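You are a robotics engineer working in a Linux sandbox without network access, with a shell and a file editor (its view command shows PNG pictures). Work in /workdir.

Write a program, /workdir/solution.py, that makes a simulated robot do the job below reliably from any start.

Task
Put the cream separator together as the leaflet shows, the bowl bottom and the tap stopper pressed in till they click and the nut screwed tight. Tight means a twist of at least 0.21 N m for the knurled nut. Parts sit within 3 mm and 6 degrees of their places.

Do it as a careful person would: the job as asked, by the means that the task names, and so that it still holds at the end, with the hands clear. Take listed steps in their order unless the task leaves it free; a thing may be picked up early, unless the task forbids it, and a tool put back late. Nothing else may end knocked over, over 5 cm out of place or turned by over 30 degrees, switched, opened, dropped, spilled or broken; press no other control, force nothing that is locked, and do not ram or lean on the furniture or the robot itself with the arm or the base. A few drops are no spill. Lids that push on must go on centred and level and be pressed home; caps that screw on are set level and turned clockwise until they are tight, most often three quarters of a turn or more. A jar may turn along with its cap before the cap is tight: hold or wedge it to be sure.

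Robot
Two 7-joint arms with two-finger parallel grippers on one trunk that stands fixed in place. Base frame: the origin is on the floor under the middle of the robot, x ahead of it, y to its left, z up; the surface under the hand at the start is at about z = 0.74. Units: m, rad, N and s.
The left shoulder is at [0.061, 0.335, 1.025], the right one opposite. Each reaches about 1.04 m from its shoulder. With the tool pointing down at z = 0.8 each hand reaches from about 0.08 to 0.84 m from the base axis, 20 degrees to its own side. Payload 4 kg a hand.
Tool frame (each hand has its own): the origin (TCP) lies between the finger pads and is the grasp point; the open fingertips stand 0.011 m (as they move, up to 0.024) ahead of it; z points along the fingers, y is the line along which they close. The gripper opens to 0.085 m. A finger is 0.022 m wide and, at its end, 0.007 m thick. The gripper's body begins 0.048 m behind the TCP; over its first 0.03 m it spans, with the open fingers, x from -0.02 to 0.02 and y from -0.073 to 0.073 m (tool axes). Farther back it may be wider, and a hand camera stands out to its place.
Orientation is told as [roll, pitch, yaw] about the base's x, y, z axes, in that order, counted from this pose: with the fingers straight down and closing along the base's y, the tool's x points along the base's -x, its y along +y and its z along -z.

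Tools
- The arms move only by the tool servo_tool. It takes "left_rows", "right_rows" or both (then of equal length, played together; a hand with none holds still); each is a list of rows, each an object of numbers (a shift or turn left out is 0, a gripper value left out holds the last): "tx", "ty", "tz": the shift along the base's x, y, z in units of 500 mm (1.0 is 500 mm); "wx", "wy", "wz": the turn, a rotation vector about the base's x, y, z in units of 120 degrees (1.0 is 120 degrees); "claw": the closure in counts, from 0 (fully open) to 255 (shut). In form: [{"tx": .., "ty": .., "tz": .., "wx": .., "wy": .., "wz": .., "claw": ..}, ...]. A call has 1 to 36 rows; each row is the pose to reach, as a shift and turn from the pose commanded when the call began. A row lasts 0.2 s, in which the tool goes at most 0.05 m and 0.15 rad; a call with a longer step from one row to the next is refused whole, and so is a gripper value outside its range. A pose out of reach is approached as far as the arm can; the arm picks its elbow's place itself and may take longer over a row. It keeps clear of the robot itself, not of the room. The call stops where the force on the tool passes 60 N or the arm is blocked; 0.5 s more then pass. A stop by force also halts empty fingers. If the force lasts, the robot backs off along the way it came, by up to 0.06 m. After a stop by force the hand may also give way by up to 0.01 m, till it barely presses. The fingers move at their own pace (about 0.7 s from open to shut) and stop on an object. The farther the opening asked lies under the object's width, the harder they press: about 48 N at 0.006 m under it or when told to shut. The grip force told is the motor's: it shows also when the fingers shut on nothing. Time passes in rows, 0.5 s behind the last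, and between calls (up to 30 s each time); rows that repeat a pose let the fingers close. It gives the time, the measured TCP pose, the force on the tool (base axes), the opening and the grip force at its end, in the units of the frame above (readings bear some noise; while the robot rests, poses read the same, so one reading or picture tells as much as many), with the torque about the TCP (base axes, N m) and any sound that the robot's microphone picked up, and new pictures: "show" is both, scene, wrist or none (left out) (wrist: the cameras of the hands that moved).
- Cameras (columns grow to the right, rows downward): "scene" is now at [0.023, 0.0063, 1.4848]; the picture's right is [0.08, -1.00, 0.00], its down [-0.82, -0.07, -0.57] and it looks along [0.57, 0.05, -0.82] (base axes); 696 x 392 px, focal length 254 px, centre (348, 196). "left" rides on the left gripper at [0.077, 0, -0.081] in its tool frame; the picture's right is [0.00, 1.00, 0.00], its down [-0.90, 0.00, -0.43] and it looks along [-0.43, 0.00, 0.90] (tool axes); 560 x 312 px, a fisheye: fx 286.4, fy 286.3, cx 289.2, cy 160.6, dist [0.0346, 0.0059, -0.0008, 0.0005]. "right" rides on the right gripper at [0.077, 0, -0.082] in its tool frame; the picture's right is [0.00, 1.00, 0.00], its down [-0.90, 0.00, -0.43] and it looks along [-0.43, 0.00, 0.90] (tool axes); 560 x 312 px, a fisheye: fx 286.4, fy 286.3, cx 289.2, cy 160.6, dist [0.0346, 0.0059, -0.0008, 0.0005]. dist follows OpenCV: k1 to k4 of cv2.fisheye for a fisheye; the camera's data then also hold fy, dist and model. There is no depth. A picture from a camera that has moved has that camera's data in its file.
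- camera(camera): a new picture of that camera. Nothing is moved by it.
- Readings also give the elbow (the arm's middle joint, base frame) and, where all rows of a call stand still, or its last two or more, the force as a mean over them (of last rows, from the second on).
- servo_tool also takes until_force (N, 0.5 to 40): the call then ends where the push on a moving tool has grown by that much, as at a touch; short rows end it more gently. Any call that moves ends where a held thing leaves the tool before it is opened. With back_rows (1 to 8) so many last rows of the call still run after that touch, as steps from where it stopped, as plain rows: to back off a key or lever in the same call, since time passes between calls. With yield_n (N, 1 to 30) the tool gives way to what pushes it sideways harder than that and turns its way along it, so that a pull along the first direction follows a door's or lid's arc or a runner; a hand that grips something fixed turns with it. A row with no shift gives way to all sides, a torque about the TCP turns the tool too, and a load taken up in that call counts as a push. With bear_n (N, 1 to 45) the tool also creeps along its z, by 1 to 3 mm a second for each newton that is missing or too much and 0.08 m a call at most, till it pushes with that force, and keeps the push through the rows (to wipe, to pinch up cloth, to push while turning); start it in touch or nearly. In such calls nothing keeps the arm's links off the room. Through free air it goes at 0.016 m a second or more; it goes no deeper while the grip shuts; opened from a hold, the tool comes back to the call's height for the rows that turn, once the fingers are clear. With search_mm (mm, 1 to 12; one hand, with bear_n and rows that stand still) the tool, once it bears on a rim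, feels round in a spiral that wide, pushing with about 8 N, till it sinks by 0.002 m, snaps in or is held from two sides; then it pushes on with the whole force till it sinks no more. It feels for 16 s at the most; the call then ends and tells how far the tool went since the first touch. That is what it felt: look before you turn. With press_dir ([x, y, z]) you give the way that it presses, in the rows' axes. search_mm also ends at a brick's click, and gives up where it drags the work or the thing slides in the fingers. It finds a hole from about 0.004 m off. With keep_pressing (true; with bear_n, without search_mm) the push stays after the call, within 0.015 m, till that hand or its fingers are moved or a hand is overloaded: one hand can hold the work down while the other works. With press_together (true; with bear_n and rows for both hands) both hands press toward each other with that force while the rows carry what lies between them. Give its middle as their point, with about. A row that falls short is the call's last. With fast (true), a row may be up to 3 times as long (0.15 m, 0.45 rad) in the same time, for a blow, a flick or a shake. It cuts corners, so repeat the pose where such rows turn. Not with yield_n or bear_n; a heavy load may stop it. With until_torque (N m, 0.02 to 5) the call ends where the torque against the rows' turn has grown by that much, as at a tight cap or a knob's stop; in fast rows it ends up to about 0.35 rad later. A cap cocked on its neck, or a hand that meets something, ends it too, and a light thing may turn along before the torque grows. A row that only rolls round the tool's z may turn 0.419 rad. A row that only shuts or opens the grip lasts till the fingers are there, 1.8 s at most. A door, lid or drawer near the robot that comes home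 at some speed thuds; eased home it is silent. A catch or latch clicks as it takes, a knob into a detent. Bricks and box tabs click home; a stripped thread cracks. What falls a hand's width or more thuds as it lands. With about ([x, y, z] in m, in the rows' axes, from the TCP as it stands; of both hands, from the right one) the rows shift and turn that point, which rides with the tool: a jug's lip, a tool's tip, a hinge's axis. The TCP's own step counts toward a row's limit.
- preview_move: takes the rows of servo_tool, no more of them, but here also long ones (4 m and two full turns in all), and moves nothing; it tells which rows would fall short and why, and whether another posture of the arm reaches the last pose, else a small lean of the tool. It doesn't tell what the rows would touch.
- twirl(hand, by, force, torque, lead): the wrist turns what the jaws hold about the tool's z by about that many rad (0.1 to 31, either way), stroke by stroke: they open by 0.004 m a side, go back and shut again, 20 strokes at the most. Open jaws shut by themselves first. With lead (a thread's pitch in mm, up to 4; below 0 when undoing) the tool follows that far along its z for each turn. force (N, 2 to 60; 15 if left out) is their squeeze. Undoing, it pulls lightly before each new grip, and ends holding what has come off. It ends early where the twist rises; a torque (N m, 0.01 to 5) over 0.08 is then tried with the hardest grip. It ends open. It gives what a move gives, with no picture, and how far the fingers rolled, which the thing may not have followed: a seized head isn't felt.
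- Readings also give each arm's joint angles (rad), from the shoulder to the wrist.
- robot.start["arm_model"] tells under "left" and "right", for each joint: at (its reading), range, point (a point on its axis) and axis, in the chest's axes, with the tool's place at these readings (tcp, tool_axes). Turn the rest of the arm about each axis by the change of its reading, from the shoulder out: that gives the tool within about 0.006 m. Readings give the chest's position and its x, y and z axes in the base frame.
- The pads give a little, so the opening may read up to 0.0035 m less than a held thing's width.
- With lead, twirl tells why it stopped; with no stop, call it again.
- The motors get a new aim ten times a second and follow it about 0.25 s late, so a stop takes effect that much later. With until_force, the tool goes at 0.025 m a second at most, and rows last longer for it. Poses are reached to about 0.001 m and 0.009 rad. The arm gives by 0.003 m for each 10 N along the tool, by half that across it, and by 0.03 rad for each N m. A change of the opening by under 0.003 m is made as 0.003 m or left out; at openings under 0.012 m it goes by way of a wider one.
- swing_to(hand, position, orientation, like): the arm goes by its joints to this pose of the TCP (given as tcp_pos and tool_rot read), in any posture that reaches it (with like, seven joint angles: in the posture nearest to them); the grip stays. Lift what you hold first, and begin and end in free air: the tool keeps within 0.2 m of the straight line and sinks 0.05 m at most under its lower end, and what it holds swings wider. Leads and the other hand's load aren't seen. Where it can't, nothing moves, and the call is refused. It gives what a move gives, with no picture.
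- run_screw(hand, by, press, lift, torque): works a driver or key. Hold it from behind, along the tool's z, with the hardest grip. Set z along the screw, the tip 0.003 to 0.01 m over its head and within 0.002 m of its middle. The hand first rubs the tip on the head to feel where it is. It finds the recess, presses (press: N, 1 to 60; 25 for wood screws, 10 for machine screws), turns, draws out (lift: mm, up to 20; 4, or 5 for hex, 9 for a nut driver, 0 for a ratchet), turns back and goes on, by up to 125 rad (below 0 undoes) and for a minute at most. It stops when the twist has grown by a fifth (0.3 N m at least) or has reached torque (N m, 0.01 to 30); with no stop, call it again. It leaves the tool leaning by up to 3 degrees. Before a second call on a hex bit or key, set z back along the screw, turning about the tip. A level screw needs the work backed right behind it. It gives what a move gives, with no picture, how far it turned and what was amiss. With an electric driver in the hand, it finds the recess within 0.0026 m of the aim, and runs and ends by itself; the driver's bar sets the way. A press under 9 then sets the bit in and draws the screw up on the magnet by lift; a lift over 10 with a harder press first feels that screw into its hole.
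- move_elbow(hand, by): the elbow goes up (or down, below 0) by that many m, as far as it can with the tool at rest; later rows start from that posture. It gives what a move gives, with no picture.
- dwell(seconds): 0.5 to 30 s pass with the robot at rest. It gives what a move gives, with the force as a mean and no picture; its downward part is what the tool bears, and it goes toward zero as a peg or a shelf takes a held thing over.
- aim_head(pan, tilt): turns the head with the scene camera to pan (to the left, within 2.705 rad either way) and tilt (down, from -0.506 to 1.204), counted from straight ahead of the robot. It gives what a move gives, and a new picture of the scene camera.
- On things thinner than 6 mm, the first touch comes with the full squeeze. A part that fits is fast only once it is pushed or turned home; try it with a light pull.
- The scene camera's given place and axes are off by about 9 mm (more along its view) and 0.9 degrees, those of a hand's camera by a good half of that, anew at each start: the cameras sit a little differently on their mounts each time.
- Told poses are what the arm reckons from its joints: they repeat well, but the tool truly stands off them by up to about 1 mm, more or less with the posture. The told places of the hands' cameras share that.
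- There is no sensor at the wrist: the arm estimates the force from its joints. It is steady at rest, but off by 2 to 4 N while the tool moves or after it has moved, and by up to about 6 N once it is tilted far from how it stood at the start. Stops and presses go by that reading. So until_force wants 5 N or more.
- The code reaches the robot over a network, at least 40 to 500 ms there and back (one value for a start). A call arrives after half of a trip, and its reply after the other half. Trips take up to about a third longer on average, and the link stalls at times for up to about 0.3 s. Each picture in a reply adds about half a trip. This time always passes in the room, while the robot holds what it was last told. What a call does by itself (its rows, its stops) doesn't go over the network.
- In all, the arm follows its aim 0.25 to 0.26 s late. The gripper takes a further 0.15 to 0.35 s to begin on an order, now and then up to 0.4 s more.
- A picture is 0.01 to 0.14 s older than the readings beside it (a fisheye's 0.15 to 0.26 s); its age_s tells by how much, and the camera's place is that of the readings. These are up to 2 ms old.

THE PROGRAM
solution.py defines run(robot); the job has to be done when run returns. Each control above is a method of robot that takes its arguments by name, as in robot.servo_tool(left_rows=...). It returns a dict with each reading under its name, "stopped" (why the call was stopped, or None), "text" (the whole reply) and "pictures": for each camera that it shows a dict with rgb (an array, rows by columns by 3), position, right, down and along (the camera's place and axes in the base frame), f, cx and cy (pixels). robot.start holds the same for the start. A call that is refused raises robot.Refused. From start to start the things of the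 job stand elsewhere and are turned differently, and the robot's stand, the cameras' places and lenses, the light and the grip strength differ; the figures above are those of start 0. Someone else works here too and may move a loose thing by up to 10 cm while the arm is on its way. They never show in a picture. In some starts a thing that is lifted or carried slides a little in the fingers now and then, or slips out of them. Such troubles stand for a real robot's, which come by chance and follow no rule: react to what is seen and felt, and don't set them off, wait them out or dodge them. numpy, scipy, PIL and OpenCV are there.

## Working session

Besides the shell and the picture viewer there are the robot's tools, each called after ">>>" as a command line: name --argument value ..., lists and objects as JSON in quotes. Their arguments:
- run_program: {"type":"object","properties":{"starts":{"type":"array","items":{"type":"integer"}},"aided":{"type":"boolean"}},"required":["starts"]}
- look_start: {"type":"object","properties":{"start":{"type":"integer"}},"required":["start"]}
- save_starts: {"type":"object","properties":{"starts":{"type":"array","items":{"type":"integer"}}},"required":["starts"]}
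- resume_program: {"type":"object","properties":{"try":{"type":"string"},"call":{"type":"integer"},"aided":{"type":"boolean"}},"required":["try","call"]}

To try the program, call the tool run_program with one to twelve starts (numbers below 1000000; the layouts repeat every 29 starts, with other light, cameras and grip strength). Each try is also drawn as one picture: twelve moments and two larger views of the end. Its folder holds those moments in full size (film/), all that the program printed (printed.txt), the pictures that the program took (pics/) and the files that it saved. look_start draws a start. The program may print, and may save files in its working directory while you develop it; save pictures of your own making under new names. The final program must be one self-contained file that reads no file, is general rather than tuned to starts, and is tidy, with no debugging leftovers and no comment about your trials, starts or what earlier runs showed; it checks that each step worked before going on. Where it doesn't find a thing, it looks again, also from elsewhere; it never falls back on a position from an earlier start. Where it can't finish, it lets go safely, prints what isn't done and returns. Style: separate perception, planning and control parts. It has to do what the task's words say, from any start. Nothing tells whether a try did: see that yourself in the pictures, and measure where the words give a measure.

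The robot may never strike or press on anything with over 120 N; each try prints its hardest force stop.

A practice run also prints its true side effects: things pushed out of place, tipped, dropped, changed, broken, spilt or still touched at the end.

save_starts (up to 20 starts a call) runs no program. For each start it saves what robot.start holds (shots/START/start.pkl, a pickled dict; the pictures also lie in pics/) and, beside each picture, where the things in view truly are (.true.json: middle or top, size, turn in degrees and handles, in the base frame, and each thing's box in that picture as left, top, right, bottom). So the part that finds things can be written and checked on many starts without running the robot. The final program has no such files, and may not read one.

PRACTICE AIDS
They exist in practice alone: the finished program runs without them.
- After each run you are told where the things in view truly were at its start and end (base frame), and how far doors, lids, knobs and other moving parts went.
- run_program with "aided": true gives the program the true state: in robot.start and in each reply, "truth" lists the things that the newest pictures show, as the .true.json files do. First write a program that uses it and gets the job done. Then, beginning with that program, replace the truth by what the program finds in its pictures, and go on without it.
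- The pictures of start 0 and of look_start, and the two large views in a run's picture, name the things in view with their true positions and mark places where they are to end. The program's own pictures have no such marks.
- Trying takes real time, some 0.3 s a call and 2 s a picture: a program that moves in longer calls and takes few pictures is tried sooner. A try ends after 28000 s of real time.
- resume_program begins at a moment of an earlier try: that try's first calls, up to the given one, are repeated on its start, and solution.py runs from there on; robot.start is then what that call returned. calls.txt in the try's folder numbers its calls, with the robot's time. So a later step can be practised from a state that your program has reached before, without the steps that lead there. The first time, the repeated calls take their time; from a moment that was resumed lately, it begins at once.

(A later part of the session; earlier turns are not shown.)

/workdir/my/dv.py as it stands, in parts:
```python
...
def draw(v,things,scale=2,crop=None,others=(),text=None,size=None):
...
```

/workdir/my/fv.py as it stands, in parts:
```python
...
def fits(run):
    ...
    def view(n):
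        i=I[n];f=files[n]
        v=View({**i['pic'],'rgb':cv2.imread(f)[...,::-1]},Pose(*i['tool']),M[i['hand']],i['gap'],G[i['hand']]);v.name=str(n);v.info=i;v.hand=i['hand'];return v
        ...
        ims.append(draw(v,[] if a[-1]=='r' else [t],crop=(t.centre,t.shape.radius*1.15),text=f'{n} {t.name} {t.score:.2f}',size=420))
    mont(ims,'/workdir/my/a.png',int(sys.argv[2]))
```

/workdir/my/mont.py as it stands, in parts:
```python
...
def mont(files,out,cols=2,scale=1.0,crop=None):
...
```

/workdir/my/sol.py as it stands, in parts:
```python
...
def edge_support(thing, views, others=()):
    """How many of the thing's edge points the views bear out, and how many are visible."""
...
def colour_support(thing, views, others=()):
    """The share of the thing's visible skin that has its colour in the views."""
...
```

>>> run_program --starts '[3001,3002,3003,3004,3005,3006,3007,3008,3009,3010,3011,3012]' --aided true

```text
start 3001: the program ran to its end; ended at 3186 s after 1531 calls; force stops 0; side effects: none; picture: runs/039_start3001/film.png
truly, at the start (base frame, m): rubber ring middle [0.653, -0.361, 0.762], turned -91.0 degrees; milk distributor middle [0.82, -0.395, 0.765], turned -77.0 degrees; cone disc middle [0.481, -0.177, 0.77], turned -91.0 degrees; cone disc middle [0.479, -0.267, 0.77], turned -91.0 degrees; cone disc middle [0.477, -0.357, 0.77], turned -91.0 degrees; cone disc middle [0.568, -0.179, 0.77], turned -91.0 degrees; cone disc middle [0.567, -0.269, 0.77], turned -91.0 degrees; cone disc middle [0.565, -0.359, 0.77], turned -91.0 degrees; necked disc middle [0.655, -0.271, 0.776], turned -91.0 degrees; bowl hood middle [0.742, -0.273, 0.781], turned -91.0 degrees; skim milk spout middle [0.85, 0.184, 0.774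], turned 103.0 degrees; cream spout middle [0.547, 0.252, 0.758], turned -33.0 degrees; float chamber middle [0.582, 0.532, 0.76], turned 35.0 degrees; milk tank middle [0.878, 0.438, 0.786], turned -37.0 degrees; bowl bottom middle [0.549, 0.025, 0.762], turned 44.0 degrees; knurled nut middle [0.704, 0.166, 0.746], turned -81.0 degrees
truly, at the end (base frame, m): skim milk spout middle [0.676, 0.085, 0.865], turned -90.0 degrees; cream spout middle [0.655, 0.057, 0.91], turned -90.0 degrees; float chamber middle [0.676, 0.051, 0.941], turned 44.0 degrees; milk tank middle [0.675, 0.051, 1.0], turned -112.0 degrees; tap stopper middle [0.675, 0.051, 1.017], turned -81.0 degrees
Step 2: the rubber ring does not sit right.
Step 2: the rubber ring is out of the cameras' reach.
Step 2: the rubber ring is out of the cameras' reach.
Step 2: the rubber ring is out of the cameras' reach.
Step 2: the rubber ring is out of the cameras' reach.
Step 2: the rubber ring is out of the cameras' reach.
Step 2: the rubber ring is out of the cameras' reach.
Step 2: the rubber ring is out of the cameras' reach.
Step 2: the rubber ring is out of the cameras' reach.
Step 2: the rubber ring is out of the cameras' reach.
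Step 2: the rubber ring is out of the cameras' reach.
Step 2: the rubber ring is out of the cameras' reach.
Step 2: the rubber ring is out of the cameras' reach.
Step 2: the rubber ring is out of the cameras' reach.
Step 2: the rubber ring is out of the cameras' reach.
Step 2: the rubber ring is out of the cameras' reach.
Step 2: the rubber ring is out of the cameras' reach.
The separator is assembled.

start 3002: the program ran to its end; ended at 1331 s after 671 calls; force stops 0; side effects: none; picture: runs/039_start3002/film.png
truly, at the start (base frame, m): rubber ring middle [0.603, -0.378, 0.762], turned -92.0 degrees; milk distributor middle [0.688, -0.485, 0.765], turned 19.0 degrees; cone disc middle [0.434, -0.192, 0.77], turned -92.0 degrees; cone disc middle [0.431, -0.282, 0.77], turned -92.0 degrees; cone disc middle [0.427, -0.371, 0.77], turned -92.0 degrees; cone disc middle [0.522, -0.195, 0.77], turned -92.0 degrees; cone disc middle [0.519, -0.285, 0.77], turned -92.0 degrees; cone disc middle [0.515, -0.375, 0.77], turned -92.0 degrees; necked disc middle [0.607, -0.288, 0.776], turned -92.0 degrees; bowl hood middle [0.621, -0.203, 0.781], turned -7.0 degrees; skim milk spout middle [0.78, 0.2, 0.774], turned 106.0 degrees; cream spout middle [0.491, 0.178, 0.758], turned -28.0 degrees; float chamber middle [0.473, 0.374, 0.76], turned 70.0 degrees; milk tank middle [0.693, 0.449, 0.786], turned -171.0 degrees; milk float middle [0.463, -0.053, 0.752], turned 133.0 degrees; bowl bottom middle [0.716, -0.062, 0.762], turned 81.0 degrees
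truly, at the end (base frame, m): skim milk spout middle [0.626, 0.035, 0.865], turned -90.0 degrees; cream spout middle [0.604, 0.008, 0.91], turned -90.0 degrees; float chamber middle [0.626, 0.001, 0.941], turned 57.0 degrees; milk tank middle [0.626, 0.0, 1.0], turned 148.0 degrees; tap stopper middle [0.626, 0.0, 1.017], turned -111.0 degrees
The separator is assembled.

start 3003: the program ran to its end; ended at 1233 s after 608 calls; force stops 0; side effects: none; picture: runs/039_start3003/film.png
truly, at the start (base frame, m): rubber ring middle [0.571, -0.285, 0.762], turned -90.0 degrees; milk distributor middle [0.621, -0.055, 0.773], turned -76.0 degrees; cone disc middle [0.395, -0.105, 0.77], turned -90.0 degrees; cone disc middle [0.395, -0.195, 0.77], turned -90.0 degrees; cone disc middle [0.395, -0.285, 0.77], turned -90.0 degrees; cone disc middle [0.483, -0.105, 0.77], turned -90.0 degrees; cone disc middle [0.483, -0.195, 0.77], turned -90.0 degrees; cone disc middle [0.483, -0.285, 0.77], turned -90.0 degrees; necked disc middle [0.571, -0.195, 0.776], turned -90.0 degrees; bowl hood middle [0.723, -0.319, 0.776], turned 93.0 degrees; skim milk spout middle [0.747, 0.152, 0.774], turned 99.0 degrees; cream spout middle [0.497, 0.277, 0.758], turned -36.0 degrees; float chamber middle [0.511, 0.494, 0.76], turned -115.0 degrees; milk tank middle [0.744, 0.389, 0.786], turned 71.0 degrees; milk float middle [0.404, 0.092, 0.752], turned 7.0 degrees; bowl bottom middle [0.469, -0.014, 0.762], turned -179.0 degrees
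truly, at the end (base frame, m): skim milk spout middle [0.575, 0.134, 0.865], turned -90.0 degrees; cream spout middle [0.554, 0.108, 0.91], turned -90.0 degrees; float chamber middle [0.575, 0.099, 0.941], turned -163.0 degrees; milk tank middle [0.574, 0.1, 1.0], turned 31.0 degrees; tap stopper middle [0.574, 0.1, 1.017], turned -144.0 degrees
The separator is assembled.

start 3004: the program ran to its end; ended at 1322 s after 633 calls; force stops 0; side effects: none; picture: runs/039_start3004/film.png
truly, at the start (base frame, m): rubber ring middle [0.581, -0.456, 0.762], turned -89.0 degrees; milk distributor middle [0.695, -0.206, 0.77], turned 79.0 degrees; cone disc middle [0.403, -0.279, 0.77], turned -89.0 degrees; cone disc middle [0.404, -0.369, 0.77], turned -89.0 degrees; cone disc middle [0.405, -0.459, 0.77], turned -89.0 degrees; cone disc middle [0.491, -0.277, 0.77], turned -89.0 degrees; cone disc middle [0.492, -0.367, 0.77], turned -89.0 degrees; cone disc middle [0.493, -0.457, 0.77], turned -89.0 degrees; necked disc middle [0.58, -0.366, 0.776], turned -89.0 degrees; bowl hood middle [0.677, -0.447, 0.781], turned -89.0 degrees; skim milk spout middle [0.748, 0.1, 0.774], turned -178.0 degrees; cream spout middle [0.447, 0.105, 0.758], turned 26.0 degrees; float chamber middle [0.434, 0.315, 0.76], turned 160.0 degrees; milk tank middle [0.661, 0.376, 0.786], turned 107.0 degrees; milk float middle [0.401, -0.079, 0.752], turned 115.0 degrees; bowl bottom middle [0.704, -0.072, 0.762], turned 63.0 degrees
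truly, at the end (base frame, m): skim milk spout middle [0.575, -0.015, 0.865], turned -91.0 degrees; cream spout middle [0.554, -0.042, 0.91], turned -89.0 degrees; float chamber middle [0.575, -0.049, 0.941], turned 151.0 degrees; milk tank middle [0.575, -0.05, 1.0], turned 68.0 degrees; tap stopper middle [0.575, -0.05, 1.017], turned -66.0 degrees; drying board middle [0.537, -0.367, 0.76], turned -89.0 degrees
The separator is assembled.

start 3005: the program ran to its end; ended at 1485 s after 374 calls; force stops 0; side effects: none; picture: runs/039_start3005/film.png
truly, at the start (base frame, m): rubber ring middle [0.616, -0.342, 0.762], turned -88.0 degrees; milk distributor middle [0.768, -0.394, 0.765], turned 81.0 degrees; cone disc middle [0.432, -0.169, 0.77], turned -88.0 degrees; cone disc middle [0.436, -0.259, 0.77], turned -88.0 degrees; cone disc middle [0.44, -0.349, 0.77], turned -88.0 degrees; cone disc middle [0.52, -0.166, 0.77], turned -88.0 degrees; cone disc middle [0.524, -0.256, 0.77], turned -88.0 degrees; cone disc middle [0.528, -0.346, 0.77], turned -88.0 degrees; necked disc middle [0.612, -0.252, 0.776], turned -88.0 degrees; bowl hood middle [0.7, -0.248, 0.781], turned -88.0 degrees; skim milk spout middle [0.72, 0.2, 0.774], turned -6.0 degrees; cream spout middle [0.459, 0.185, 0.758], turned 7.0 degrees; float chamber middle [0.52, 0.405, 0.76], turned -117.0 degrees; milk tank middle [0.794, 0.423, 0.786], turned 9.0 degrees; milk float middle [0.508, -0.068, 0.752], turned 177.0 degrees; bowl bottom middle [0.82, -0.023, 0.762], turned -88.0 degrees
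truly, at the end (base frame, m): rubber ring middle [0.616, -0.342, 0.762], turned -88.0 degrees; milk distributor middle [0.768, -0.394, 0.765], turned 81.0 degrees; cone disc middle [0.432, -0.169, 0.77], turned -88.0 degrees; cone disc middle [0.436, -0.259, 0.77], turned -88.0 degrees; cone disc middle [0.44, -0.349, 0.77], turned -88.0 degrees; cone disc middle [0.52, -0.166, 0.77], turned -88.0 degrees; cone disc middle [0.524, -0.256, 0.77], turned -88.0 degrees; cone disc middle [0.528, -0.346, 0.77], turned -88.0 degrees; necked disc middle [0.612, -0.252, 0.776], turned -88.0 degrees; bowl hood middle [0.7, -0.248, 0.781], turned -88.0 degrees; skim milk spout middle [0.72, 0.2, 0.774], turned -6.0 degrees; cream spout middle [0.459, 0.185, 0.758], turned 7.0 degrees; float chamber middle [0.52, 0.405, 0.76], turned -117.0 degrees; milk tank middle [0.794, 0.423, 0.786], turned 9.0 degrees; milk float middle [0.508, -0.068, 0.752], turned 177.0 degrees; bowl bottom middle [0.797, -0.008, 0.761], turned -91.0 degrees
Step 1: the bowl bottom slipped out of the fingers.
FAILED bowl bottom the bowl bottom is nowhere to be seen
Not mounted: bowl bottom, rubber ring, milk distributor, cone disc, cone disc, cone disc, cone disc, cone disc, cone disc, necked disc, bowl hood, knurled nut, skim milk spout, cream spout, float chamber, milk float, milk tank, tap stopper.

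start 3006: the program ran to its end; ended at 1405 s after 638 calls; force stops 0; side effects: none; picture: runs/039_start3006/film.png
truly, at the start (base frame, m): rubber ring middle [0.571, -0.335, 0.762], turned -90.0 degrees; milk distributor middle [0.581, -0.15, 0.775], turned 57.0 degrees; cone disc middle [0.395, -0.155, 0.77], turned -90.0 degrees; cone disc middle [0.395, -0.245, 0.77], turned -90.0 degrees; cone disc middle [0.395, -0.335, 0.77], turned -90.0 degrees; cone disc middle [0.483, -0.155, 0.77], turned -90.0 degrees; cone disc middle [0.483, -0.245, 0.77], turned -90.0 degrees; cone disc middle [0.483, -0.335, 0.77], turned -90.0 degrees; necked disc middle [0.571, -0.245, 0.776], turned -90.0 degrees; bowl hood middle [0.653, -0.469, 0.771], turned -161.0 degrees; skim milk spout middle [0.726, 0.098, 0.774], turned 59.0 degrees; cream spout middle [0.405, 0.212, 0.758], turned 125.0 degrees; float chamber middle [0.504, 0.425, 0.76], turned -34.0 degrees; milk tank middle [0.763, 0.4, 0.786], turned 92.0 degrees; milk float middle [0.507, -0.053, 0.752], turned -17.0 degrees; bowl bottom middle [0.775, -0.328, 0.762], turned 0.0 degrees
truly, at the end (base frame, m): skim milk spout middle [0.575, 0.085, 0.865], turned -90.0 degrees; cream spout middle [0.554, 0.057, 0.91], turned -89.0 degrees; float chamber middle [0.576, 0.05, 0.941], turned -73.0 degrees; milk tank middle [0.576, 0.05, 1.0], turned 63.0 degrees; tap stopper middle [0.576, 0.05, 1.017], turned -145.0 degrees
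The separator is assembled.

start 3007: the program ran to its end; ended at 1327 s after 639 calls; force stops 0; side effects: none; picture: runs/039_start3007/film.png
truly, at the start (base frame, m): rubber ring middle [0.568, -0.315, 0.762], turned -98.0 degrees; milk distributor middle [0.565, -0.445, 0.765], turned -66.0 degrees; cone disc middle [0.417, -0.113, 0.77], turned -98.0 degrees; cone disc middle [0.405, -0.203, 0.77], turned -98.0 degrees; cone disc middle [0.393, -0.292, 0.77], turned -98.0 degrees; cone disc middle [0.504, -0.125, 0.77], turned -98.0 degrees; cone disc middle [0.492, -0.214, 0.77], turned -98.0 degrees; cone disc middle [0.48, -0.303, 0.77], turned -98.0 degrees; necked disc middle [0.58, -0.226, 0.776], turned -98.0 degrees; bowl hood middle [0.71, -0.127, 0.778], turned 154.0 degrees; skim milk spout middle [0.674, 0.218, 0.774], turned 176.0 degrees; cream spout middle [0.449, 0.231, 0.758], turned 17.0 degrees; float chamber middle [0.463, 0.483, 0.76], turned 105.0 degrees; milk tank middle [0.677, 0.46, 0.786], turned 48.0 degrees; milk float middle [0.413, 0.074, 0.752], turned -119.0 degrees; bowl bottom middle [0.726, 0.025, 0.762], turned -136.0 degrees
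truly, at the end (base frame, m): skim milk spout middle [0.575, 0.084, 0.865], turned -90.0 degrees; cream spout middle [0.554, 0.057, 0.91], turned -90.0 degrees; float chamber middle [0.576, 0.049, 0.941], turned 64.0 degrees; milk tank middle [0.575, 0.05, 1.0], turned 12.0 degrees; tap stopper middle [0.575, 0.05, 1.017], turned 168.0 degrees
The separator is assembled.

start 3008: the program ran to its end; ended at 1389 s after 702 calls; force stops 1, the hardest at 60 N; side effects: none; picture: runs/039_start3008/film.png
truly, at the start (base frame, m): rubber ring middle [0.621, -0.435, 0.762], turned -90.0 degrees; milk distributor middle [0.543, -0.571, 0.765], turned -140.0 degrees; cone disc middle [0.445, -0.255, 0.77], turned -90.0 degrees; cone disc middle [0.445, -0.345, 0.77], turned -90.0 degrees; cone disc middle [0.445, -0.435, 0.77], turned -90.0 degrees; cone disc middle [0.533, -0.255, 0.77], turned -90.0 degrees; cone disc middle [0.533, -0.345, 0.77], turned -90.0 degrees; cone disc middle [0.533, -0.435, 0.77], turned -90.0 degrees; necked disc middle [0.621, -0.345, 0.776], turned -90.0 degrees; bowl hood middle [0.627, -0.221, 0.781], turned 102.0 degrees; skim milk spout middle [0.791, 0.088, 0.774], turned -5.0 degrees; cream spout middle [0.495, -0.029, 0.758], turned 45.0 degrees; float chamber middle [0.504, 0.341, 0.76], turned 158.0 degrees; milk tank middle [0.827, 0.322, 0.786], turned 159.0 degrees; milk float middle [0.72, -0.07, 0.752], turned -24.0 degrees; bowl bottom middle [0.739, -0.241, 0.767], turned -172.0 degrees
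truly, at the end (base frame, m): skim milk spout middle [0.625, -0.015, 0.865], turned -90.0 degrees; cream spout middle [0.604, -0.043, 0.91], turned -90.0 degrees; float chamber middle [0.625, -0.049, 0.941], turned -176.0 degrees; milk tank middle [0.625, -0.05, 1.0], turned 128.0 degrees; tap stopper middle [0.625, -0.05, 1.017], turned -120.0 degrees; drying board middle [0.577, -0.345, 0.76], turned -90.0 degrees
Step 13: the skim milk spout does not sit right.
The separator is assembled.

start 3009: the program ran to its end; ended at 1456 s after 628 calls; force stops 0; side effects: none; picture: runs/039_start3009/film.png
truly, at the start (base frame, m): rubber ring middle [0.521, -0.335, 0.762], turned -90.0 degrees; milk distributor middle [0.675, 0.047, 0.765], turned 174.0 degrees; cone disc middle [0.345, -0.155, 0.77], turned -90.0 degrees; cone disc middle [0.345, -0.245, 0.77], turned -90.0 degrees; cone disc middle [0.345, -0.335, 0.77], turned -90.0 degrees; cone disc middle [0.433, -0.155, 0.77], turned -90.0 degrees; cone disc middle [0.433, -0.245, 0.77], turned -90.0 degrees; cone disc middle [0.433, -0.335, 0.77], turned -90.0 degrees; necked disc middle [0.521, -0.245, 0.776], turned -90.0 degrees; bowl hood middle [0.622, -0.209, 0.781], turned -85.0 degrees; skim milk spout middle [0.684, 0.22, 0.774], turned 134.0 degrees; cream spout middle [0.37, 0.191, 0.758], turned -109.0 degrees; float chamber middle [0.411, 0.538, 0.76], turned 85.0 degrees; milk tank middle [0.596, 0.436, 0.786], turned 0.0 degrees; milk float middle [0.678, -0.05, 0.752], turned -150.0 degrees; bowl bottom middle [0.625, -0.411, 0.767], turned 91.0 degrees
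truly, at the end (base frame, m): skim milk spout middle [0.526, 0.085, 0.865], turned -91.0 degrees; cream spout middle [0.505, 0.057, 0.91], turned -90.0 degrees; float chamber middle [0.526, 0.05, 0.941], turned 20.0 degrees; milk tank middle [0.525, 0.049, 1.0], turned -52.0 degrees; tap stopper middle [0.525, 0.049, 1.017], turned -154.0 degrees
Step 18: the tap stopper is not where it was.
The separator is assembled.

start 3010: the program ran to its end; ended at 1281 s after 670 calls; force stops 0; side effects: none; picture: runs/039_start3010/film.png
truly, at the start (base frame, m): rubber ring middle [0.61, -0.365, 0.762], turned -90.0 degrees; milk distributor middle [0.774, -0.081, 0.765], turned -27.0 degrees; cone disc middle [0.432, -0.186, 0.77], turned -90.0 degrees; cone disc middle [0.433, -0.276, 0.77], turned -90.0 degrees; cone disc middle [0.434, -0.366, 0.77], turned -90.0 degrees; cone disc middle [0.52, -0.185, 0.77], turned -90.0 degrees; cone disc middle [0.521, -0.275, 0.77], turned -90.0 degrees; cone disc middle [0.522, -0.365, 0.77], turned -90.0 degrees; necked disc middle [0.609, -0.275, 0.776], turned -90.0 degrees; bowl hood middle [0.765, -0.246, 0.776], turned -127.0 degrees; skim milk spout middle [0.815, 0.198, 0.774], turned -172.0 degrees; cream spout middle [0.532, 0.237, 0.758], turned -171.0 degrees; float chamber middle [0.573, 0.5, 0.76], turned 97.0 degrees; milk tank middle [0.78, 0.412, 0.786], turned -91.0 degrees; milk float middle [0.749, 0.065, 0.752], turned -83.0 degrees; bowl bottom middle [0.577, -0.131, 0.767], turned 152.0 degrees
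truly, at the end (base frame, m): skim milk spout middle [0.626, 0.085, 0.865], turned -90.0 degrees; cream spout middle [0.604, 0.058, 0.91], turned -90.0 degrees; float chamber middle [0.625, 0.049, 0.941], turned 50.0 degrees; milk tank middle [0.625, 0.05, 1.0], turned -124.0 degrees; tap stopper middle [0.625, 0.05, 1.017], turned 49.0 degrees
Step 12: the fingers did not close on the knurled nut.
The separator is assembled.

start 3011: the program ran to its end; ended at 1419 s after 673 calls; force stops 0; side effects: none; picture: runs/039_start3011/film.png
truly, at the start (base frame, m): rubber ring middle [0.671, -0.285, 0.762], turned -90.0 degrees; milk distributor middle [0.507, 0.005, 0.765], turned 157.0 degrees; cone disc middle [0.495, -0.105, 0.77], turned -90.0 degrees; cone disc middle [0.495, -0.195, 0.77], turned -90.0 degrees; cone disc middle [0.495, -0.285, 0.77], turned -90.0 degrees; cone disc middle [0.583, -0.105, 0.77], turned -90.0 degrees; cone disc middle [0.583, -0.195, 0.77], turned -90.0 degrees; cone disc middle [0.583, -0.285, 0.77], turned -90.0 degrees; necked disc middle [0.671, -0.195, 0.776], turned -90.0 degrees; bowl hood middle [0.741, -0.416, 0.771], turned -91.0 degrees; skim milk spout middle [0.858, 0.097, 0.774], turned 99.0 degrees; cream spout middle [0.472, 0.248, 0.758], turned 4.0 degrees; float chamber middle [0.543, 0.45, 0.76], turned 135.0 degrees; milk tank middle [0.911, 0.479, 0.786], turned 123.0 degrees; milk float middle [0.502, 0.111, 0.752], turned 141.0 degrees; bowl bottom middle [0.475, -0.356, 0.762], turned 163.0 degrees
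truly, at the end (base frame, m): skim milk spout middle [0.675, 0.135, 0.865], turned -90.0 degrees; cream spout middle [0.655, 0.107, 0.91], turned -89.0 degrees; float chamber middle [0.676, 0.1, 0.941], turned 127.0 degrees; milk tank middle [0.676, 0.099, 1.0], turned 70.0 degrees; tap stopper middle [0.676, 0.099, 1.017], turned -111.0 degrees
The separator is assembled.

start 3012: the program ran to its end; ended at 1363 s after 741 calls; force stops 0; side effects: none; picture: runs/039_start3012/film.png
truly, at the start (base frame, m): rubber ring middle [0.618, -0.275, 0.762], turned -88.0 degrees; milk distributor middle [0.713, -0.062, 0.775], turned -171.0 degrees; cone disc middle [0.436, -0.101, 0.77], turned -88.0 degrees; cone disc middle [0.439, -0.191, 0.77], turned -88.0 degrees; cone disc middle [0.442, -0.281, 0.77], turned -88.0 degrees; cone disc middle [0.524, -0.098, 0.77], turned -88.0 degrees; cone disc middle [0.527, -0.188, 0.77], turned -88.0 degrees; cone disc middle [0.53, -0.278, 0.77], turned -88.0 degrees; necked disc middle [0.615, -0.185, 0.776], turned -88.0 degrees; bowl hood middle [0.703, -0.183, 0.781], turned -88.0 degrees; skim milk spout middle [0.806, 0.242, 0.774], turned -149.0 degrees; cream spout middle [0.486, 0.28, 0.758], turned 26.0 degrees; float chamber middle [0.528, 0.473, 0.76], turned -24.0 degrees; milk tank middle [0.718, 0.468, 0.786], turned -83.0 degrees; milk float middle [0.786, 0.065, 0.752], turned 129.0 degrees; bowl bottom middle [0.477, -0.405, 0.762], turned -149.0 degrees
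truly, at the end (base frame, m): skim milk spout middle [0.626, 0.134, 0.865], turned -90.0 degrees; cream spout middle [0.604, 0.107, 0.91], turned -90.0 degrees; float chamber middle [0.625, 0.099, 0.941], turned -66.0 degrees; milk tank middle [0.625, 0.1, 1.0], turned -116.0 degrees; tap stopper middle [0.625, 0.1, 1.017], turned -111.0 degrees
Step 10: the necked disc slipped out of the fingers.
Step 14: the cream spout slipped out of the fingers.
Step 16: the fingers did not close on the milk float.
The separator is assembled.
```

```bash
cd /workdir; cat solution.py; echo; cut -c1-170 runs/039_start3005/log.txt | sed -n '55,175p'
```

```text
import sys;sys.path.insert(0,'/workdir/my')
import devrun
def run(robot): devrun.run(robot)

   search milk tank OpenGround 4s s0.67 c[794.1 421.3 787.1] t1
   search skim milk spout OpenGround 4s s0.84 c[718.5 199.8 774.1] t0
   search cream spout OpenGround 3s s0.83 c[448.9 180.5 758.3] t1
   search float chamber OpenGround 3s s0.77 c[519.7 405.2 758.5] t1
   search bowl hood OpenGround 7s s0.60 c[ 699.4 -247.9  779.9] t0
   search milk distributor OpenGround 7s s0.67 c[ 767.5 -394.1  766.5] t0
   search milk float OpenGround 3s s0.66 c[507.3 -68.3 752.9] t2
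   search tap stopper OpenGround 53s s0.74 c[ 710.6 -165.4  759.6] t85
   search bowl bottom OpenGround 69s s0.56 c[818.8 -24.  762.2] t111
   search knurled nut OpenGround 3s s0.82 c[491.7  27.9 746.6] t2
== step 0 after call 72
73 t190 w1068 servo_tool left {'left_rows': 15} p[737.3  23.7 896.8] F[-1.6  0.5  0.4] g85.2  
74 t191 w1069 servo_tool left {'left_rows': 2} p[737.2  23.6 896.7] F[-1.5  0.3  0.5] g85.2  
76 t195 w1072 servo_tool left {'left_rows': 5} p[724.2 -24.1 895.3] F[-0.6  0.6  0.1] g85.2  
77 t197 w1073 servo_tool left {'left_rows': 2} p[724.2 -24.1 895.3] F[-0.4  0.6  0.1] g85.2  
   rest bowl bottom True s0.52 p[858.8 -38.5 778.7] d[0.9 1.2 0.7] t111.4
   plan bowl bottom left finalTrue c2.2 lean-82 tilt29/82 drop0 h42 0s
79 t200 w1076 servo_tool left {'left_rows': 1} p[748.1 -20.1 868.5] F[-0.2  0.3  0.3] g32.1  
80 t204 w1078 servo_tool left {'left_rows': 2, 'until_force': 16.0} p[796.6 -13.3 813.2] F[-1.2  0.6 -1. ] g32.1  
81 t205 w1079 servo_tool left {'left_rows': 2} p[796.4 -13.7 813.6] F[-1.3  0.7 -1. ] g32.1  
   rest bowl bottom True s0.48 p[858.7 -38.4 778.9] d[-0.1  0.   0.2] t111.3
83 t209 w1081 servo_tool left {'left_rows': 4, 'until_force': 10.0} p[816.6 -22.  774.4] F[-2.   0.6 -1. ] g32.1  
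84 t211 w1082 servo_tool left {'left_rows': 1} p[816.1 -22.  774.4] F[-2.1  0.6 -1.3] g13.5  
85 t214 w1084 servo_tool left {'left_rows': 3, 'until_force': 18.0} p[795.7 -14.  812.8] F[-1.9  1.6 -0.5] g6.0 STOP stopped in row 3 (left hand): the held thing left the
86 t215 w1085 servo_tool left {'left_rows': 2} p[795.6 -14.  812.8] F[-1.9  1.4 -0.8] g6.0  
## Step 1: the bowl bottom slipped out of the fingers.
87 t218 w1087 servo_tool left {'left_rows': 8} p[ 656.3   67.7 1071. ] F[-0.6  1.1 -1.9] g85.2  
88 t220 w1087 servo_tool left {'left_rows': 2} p[ 656.7   67.6 1070.3] F[-0.5  1.  -1.7] g84.9  
90 t222 w1089 servo_tool left {'left_rows': 5} p[ 634.9  -14.7 1071.2] F[-1.4  0.9 -1.2] g84.9  
91 t224 w1090 servo_tool left {'left_rows': 2} p[ 634.7  -14.8 1070.8] F[-1.4  1.3 -1.5] g84.9  
93 t227 w1093 servo_tool left {'left_rows': 9} p[ 717.1  128.  1070.9] F[-1.2  1.6  0.3] g84.9  
94 t229 w1093 servo_tool left {'left_rows': 2} p[ 717.   128.  1070.7] F[-1.   2.3 -0.3] g84.9  
   rest tap stopper True s0.73 p[ 683.4 -122.5  758.5] d[ 1.  -0.7  1.4] t88.4
   search bowl bottom OpenGround 3s s0.51 c[795.5 -10.2 765.6] t113
   search bowl bottom OpenGround 5s s0.52 c[795.1 -10.1 763.9] t110
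96 t240 w1117 servo_tool left {'left_rows': 5} p[713.8  37.9 898.1] F[0.6 2.1 1.6] g84.9  
97 t241 w1118 servo_tool left {'left_rows': 2} p[713.7  37.9 898.1] F[0.6 2.1 1.5] g84.9  
99 t244 w1120 servo_tool left {'left_rows': 5} p[700.4  -9.6 898.1] F[-1.1 -0.9 -0.2] g84.9  
100 t246 w1121 servo_tool left {'left_rows': 2} p[700.4  -9.4 898.1] F[-1.1 -0.9 -0.2] g84.9  
   found bowl bottom False s0.41 c[796.2 -10.9 762.4] t113
   search bowl bottom Ledges 10s s0.21 c[650.   20.6 854.1] t104
   search bowl bottom Ledges 33s s0.23 c[650.9  20.5 842.6] t94
102 t281 w1202 servo_tool left {'left_rows': 16} p[ 469.5  500.4 1140.1] F[-0.8  0.2  0.8] g84.9  
103 t282 w1203 servo_tool left {'left_rows': 2} p[ 434.7  462.  1110.3] F[ 0.1  0.  -0.4] g84.9  
104 t284 w1204 servo_tool left {'left_rows': 2} p[ 434.7  461.9 1110.5] F[-0.4 -0.5 -0.4] g84.9  
106 t287 w1207 servo_tool left {'left_rows': 7} p[ 687.6  462.3 1105.1] F[-1.2  1.7 -0.6] g85.2  
107 t288 w1208 servo_tool left {'left_rows': 2} p[ 687.4  462.  1104.9] F[-1.2  0.2 -0.9] g84.9  
109 t291 w1210 servo_tool left {'left_rows': 8} p[ 688.3  161.7 1105. ] F[-0.1  0.8 -0.6] g85.2  
110 t293 w1211 servo_tool left {'left_rows': 2} p[ 687.2  162.  1104.7] F[-1.1  0.4 -0.5] g84.9  
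112 t296 w1213 servo_tool left {'left_rows': 7} p[ 434.4  162.2 1110.3] F[-0.8  0.5  1.3] g85.2  
113 t297 w1214 servo_tool left {'left_rows': 2} p[ 434.4  162.1 1110.3] F[-1.4  0.7  0.3] g84.9  
115 t301 w1218 servo_tool left {'left_rows': 9} p[ 470.1  500.8 1140.2] F[-1.4 -0.1  0.6] g84.9  
116 t302 w1219 servo_tool left {'left_rows': 1} p[ 470.1  500.4 1140.3] F[-1.3 -0.4 -0.1] g84.9  
117 t308 w1222 swing_to left {} p[ 470.4  500.4 1140.3] F[-0.7 -0.4  0.2] g84.9  
118 t310 w1223 servo_tool right {'right_rows': 1} p[ 469.3 -500.5 1139.5] F[0.2 3.3 0. ] g85.2  
119 t312 w1224 servo_tool right {'right_rows': 2} p[ 430.4 -458.5 1088.3] F[-0.7  0.   0.6] g85.2  
120 t314 w1225 servo_tool right {'right_rows': 2} p[ 430.7 -458.9 1088.2] F[-0.7  0.1  0.6] g85.2  
122 t317 w1228 servo_tool right {'right_rows': 7} p[ 687.5 -459.  1082.8] F[-0.8 -0.1  2.2] g85.2  
123 t318 w1229 servo_tool right {'right_rows': 2} p[ 687.3 -459.  1083.1] F[-1.1  0.1  2.2] g85.2  
125 t322 w1232 servo_tool right {'right_rows': 8} p[ 687.4 -159.3 1082.8] F[0.5 1.4 0.6] g85.2  
126 t323 w1233 servo_tool right {'right_rows': 2} p[ 687.2 -159.5 1083.1] F[0.1 1.4 0.4] g85.2  
128 t326 w1235 servo_tool right {'right_rows': 7} p[ 431.2 -159.7 1089.1] F[1.8 0.8 1.2] g85.2  
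129 t328 w1236 servo_tool right {'right_rows': 2} p[ 431.2 -159.7 1089.2] F[1.7 0.5 1.2] g85.2  
131 t332 w1239 servo_tool right {'right_rows': 9} p[ 469.4 -500.3 1139.1] F[-1.1 -0.6  1.3] g85.2  
   search bowl bottom OpenGround 52s s0.51 c[795.   -9.7 762.8] t111
   search bowl bottom OpenGround 177s s0.51 c[794.7  -9.9 763.4] t111
132 t367 w1555 servo_tool right {'right_rows': 15} p[712.3 -58.9 898.3] F[0.5 2.7 0.2] g85.2  
133 t369 w1557 servo_tool right {'right_rows': 2} p[712.1 -57.7 896.8] F[0.5 2.6 0.8] g85.2  
135 t373 w1560 servo_tool right {'right_rows': 9} p[712.7  37.4 897.4] F[0.6 0.3 1.4] g85.2  
136 t374 w1560 servo_tool right {'right_rows': 2} p[712.5  36.9 897.2] F[ 0.9 -0.2  1.3] g85.2  
   found bowl bottom False s0.42 c[795.   -9.9 761.1] t110
   search bowl bottom Ledges 82s s0.27 c[ 787.9 -407.7  806.5] t106
   search bowl bottom Ledges 331s s0.29 c[ 797.8 -409.2  799.1] t101
138 t408 w2007 servo_tool right {'right_rows': 9} p[631.   73.  982.4] F[-0.6  0.8  1.2] g85.2  
139 t409 w2008 servo_tool right {'right_rows': 2} p[630.9  73.  982.7] F[-0.3  0.7  1.7] g85.2  
141 t413 w2010 servo_tool right {'right_rows': 3} p[574.1  41.1 952.3] F[-0.2  2.   2.2] g85.2  
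142 t414 w2011 servo_tool right {'right_rows': 2} p[574.2  41.1 952.7] F[-0.2  1.9  2.2] g85.2  
   search bowl bottom OpenGround 1s None
   search bowl bottom OpenGround 1s None
   search bowl bottom Ledges 7s s0.19 c[598.9 125.9 771.2] t107
   search bowl bottom Ledges 23s s0.20 c[722.  154.4 866.5] t37
144 t447 w2057 servo_tool right {'right_rows': 5} p[549.8  54.9 982.5] F[-0.4  0.6  1.9] g85.2  
145 t448 w2058 servo_tool right {'right_rows': 2} p[549.9  55.2 981.3] F[-0.7  1.   2.1] g85.2  
147 t451 w2060 servo_tool right {'right_rows': 3} p[517.6  -0.9 952.8] F[1.3 0.7 1.3] g85.2  
148 t452 w2061 servo_tool right {'right_rows': 2} p[517.6  -0.9 952.7] F[1.4 0.8 0.8] g85.2  
   search bowl bottom OpenGround 0s None
   search bowl bottom OpenGround 1s None
   search bowl bottom Ledges 6s s0.15 c[593.4 117.6 771.4] t99
   search bowl bottom Ledges 20s s0.13 c[586.6 117.  789. ] t88
150 t485 w2104 servo_tool right {'right_rows': 17} p[584.9 -18.4 987. ] F[-1.3  0.6  1.6] g85.2  
151 t487 w2105 servo_tool right {'right_rows': 2} p[585.8 -18.4 988. ] F[-1.1  1.3  1.1] g85.2  
153 t493 w2109 servo_tool right {'right_rows': 19} p[569.9   9.  988.3] F[-0.4 -2.1  2.1] g85.2  
154 t495 w2110 servo_tool right {'right_rows': 6} p[564.9  17.4 987.4] F[-0.3  1.   3.6] g85.2  
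155 t497 w2111 servo_tool right {'right_rows': 2} p[565.   17.5 987.6] F[0.1 1.  3.3] g85.2  
   search bowl bottom OpenGround 1s None
   search bowl bottom OpenGround 1s None
   search bowl bottom Ledges 6s s0.13 c[604.9 -35.3 827.9] t106
   search bowl bottom Ledges 24s s0.13 c[510.6  22.7 778.1] t99
157 t531 w2162 servo_tool right {'right_rows': 13} p[630.9 -25.5 982.3] F[-1.2  0.9  2.3] g85.2  
158 t532 w2163 servo_tool right {'right_rows': 2} p[630.8 -25.6 982.5] F[-1.2  0.9  2.4] g85.2  
160 t538 w2167 servo_tool right {'right_rows': 19} p[660.2 -19.1 987. ] F[-1.6  1.3  1.2] g85.2  
161 t539 w2168 servo_tool right {'right_rows': 2} p[664.  -17.9 987.8] F[-0.2  0.1  1.7] g85.2  
162 t541 w2168 servo_tool right {'right_rows': 2} p[664.  -18.  987.5] F[0.1 0.9 1.9] g85.2  
   search bowl bottom OpenGround 1s None
   search bowl bottom OpenGround 1s None
   search bowl bottom Ledges 7s s0.13 c[613.4 -31.6 829.5] t105
   search bowl bottom Ledges 26s s0.15 c[619.1 -30.9 833.4] t112
164 t576 w2235 servo_tool right {'right_rows': 17} p[ 656.6 -248.7  934.4] F[0.5 0.6 1.1] g85.2  
165 t577 w2236 servo_tool right {'right_rows': 2} p[ 656.6 -249.   934.5] F[0.3 1.  1.5] g85.2  
167 t582 w2240 servo_tool right {'right_rows': 17} p[ 693.5 -237.8  939.5] F[-2.1  0.1  2.2] g85.2  
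168 t584 w2240 servo_tool right {'right_rows': 2} p[ 693.3 -237.5  939.7] F[-2.1  0.1  2.3] g85.2  
170 t589 w2244 servo_tool right {'right_rows': 17} p[ 470.2 -500.6 1140.3] F[1.3 1.1 1.4] g85.2  
171 t594 w2247 swing_to right {} p[ 469.8 -500.7 1140.4] F[ 0.4 -1.9  1. ] g85.2  
172 t595 w2247 servo_tool left {'left_rows': 1} p[ 470.3  500.5 1140.2] F[-0.5  0.7 -0.5] g84.9  
173 t597 w2248 servo_tool left {'left_rows': 4} p[ 434.1  381.7 1109.9] F[-1.1  0.9 -1.3] g84.9  
174 t598 w2249 servo_tool left {'left_rows': 2} p[ 434.7  382.3 1110. ] F[-0.7  0.5 -1.6] g84.9  
176 t602 w2252 servo_tool left {'left_rows': 7} p[ 687.2  382.4 1104.2] F[-0.9  0.9 -0.8] g84.9  
177 t604 w2253 servo_tool left {'left_rows': 2} p[ 687.2  382.4 1104.2] F[-0.9  0.7 -0.9] g85.2  
179 t607 w2255 servo_tool left {'left_rows': 8} p[ 686.6   83.  1104.6] F[-0.3  2.7  1.3] g84.9  
180 t609 w2256 servo_tool left {'left_rows': 2} p[ 687.5   82.7 1105. ] F[-1.9 -0.1 -0.2] g84.9  
182 t612 w2259 servo_tool left {'left_rows': 7} p[ 433.6   82.2 1110.5] F[-0.6  0.6  0.5] g84.9  
```

```bash
cd /workdir/my; export OMP_NUM_THREADS=1 OPENBLAS_NUM_THREADS=1; grep "found bowl" ../runs/039_start3005/log.txt; cat > t39.py <<'E'
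from fv import *
run=sys.argv[1];F,view,I=fits(run);ims=[]
L=[(ns,t) for k,ns,t in F if k=='found' and t.name==sys.argv[2]][:int(sys.argv[3])]
for ns,t in L:
    V=[view(n) for n in ns]
    for v in V:
        f,tot=edge_support(t,[v]);print(v.name,f'{f:.0f}/{tot:.0f}',round(colour_support(t,[v]),2))
        ims+=[draw(v,T,crop=(t.centre,t.shape.radius*1.05),text=f'{v.name} {t.score:.2f}',size=420) for T in ([],[t])]
mont(ims,'/workdir/my/a.png',4)
E
python3 t39.py 039_start3005 "bowl bottom" 2
```

```text
   found bowl bottom False s0.41 c[796.2 -10.9 762.4] t113
   found bowl bottom False s0.42 c[795.   -9.9 761.1] t110
   found bowl bottom False s0.41 c[795.4  -9.4 761.3] t110
   found bowl bottom False s0.20 c[ 796.6 -408.6  769.9] t98
   found bowl bottom False s0.13 c[599.6 130.4 763.8] t111
   found bowl bottom False s0.39 c[795.1  -9.6 761.3] t110
   found bowl bottom False s0.36 c[795.2  -9.9 763.6] t112
98 41/103 0.84
101 43/95 0.8
134 51/116 0.86
137 42/100 0.78
```

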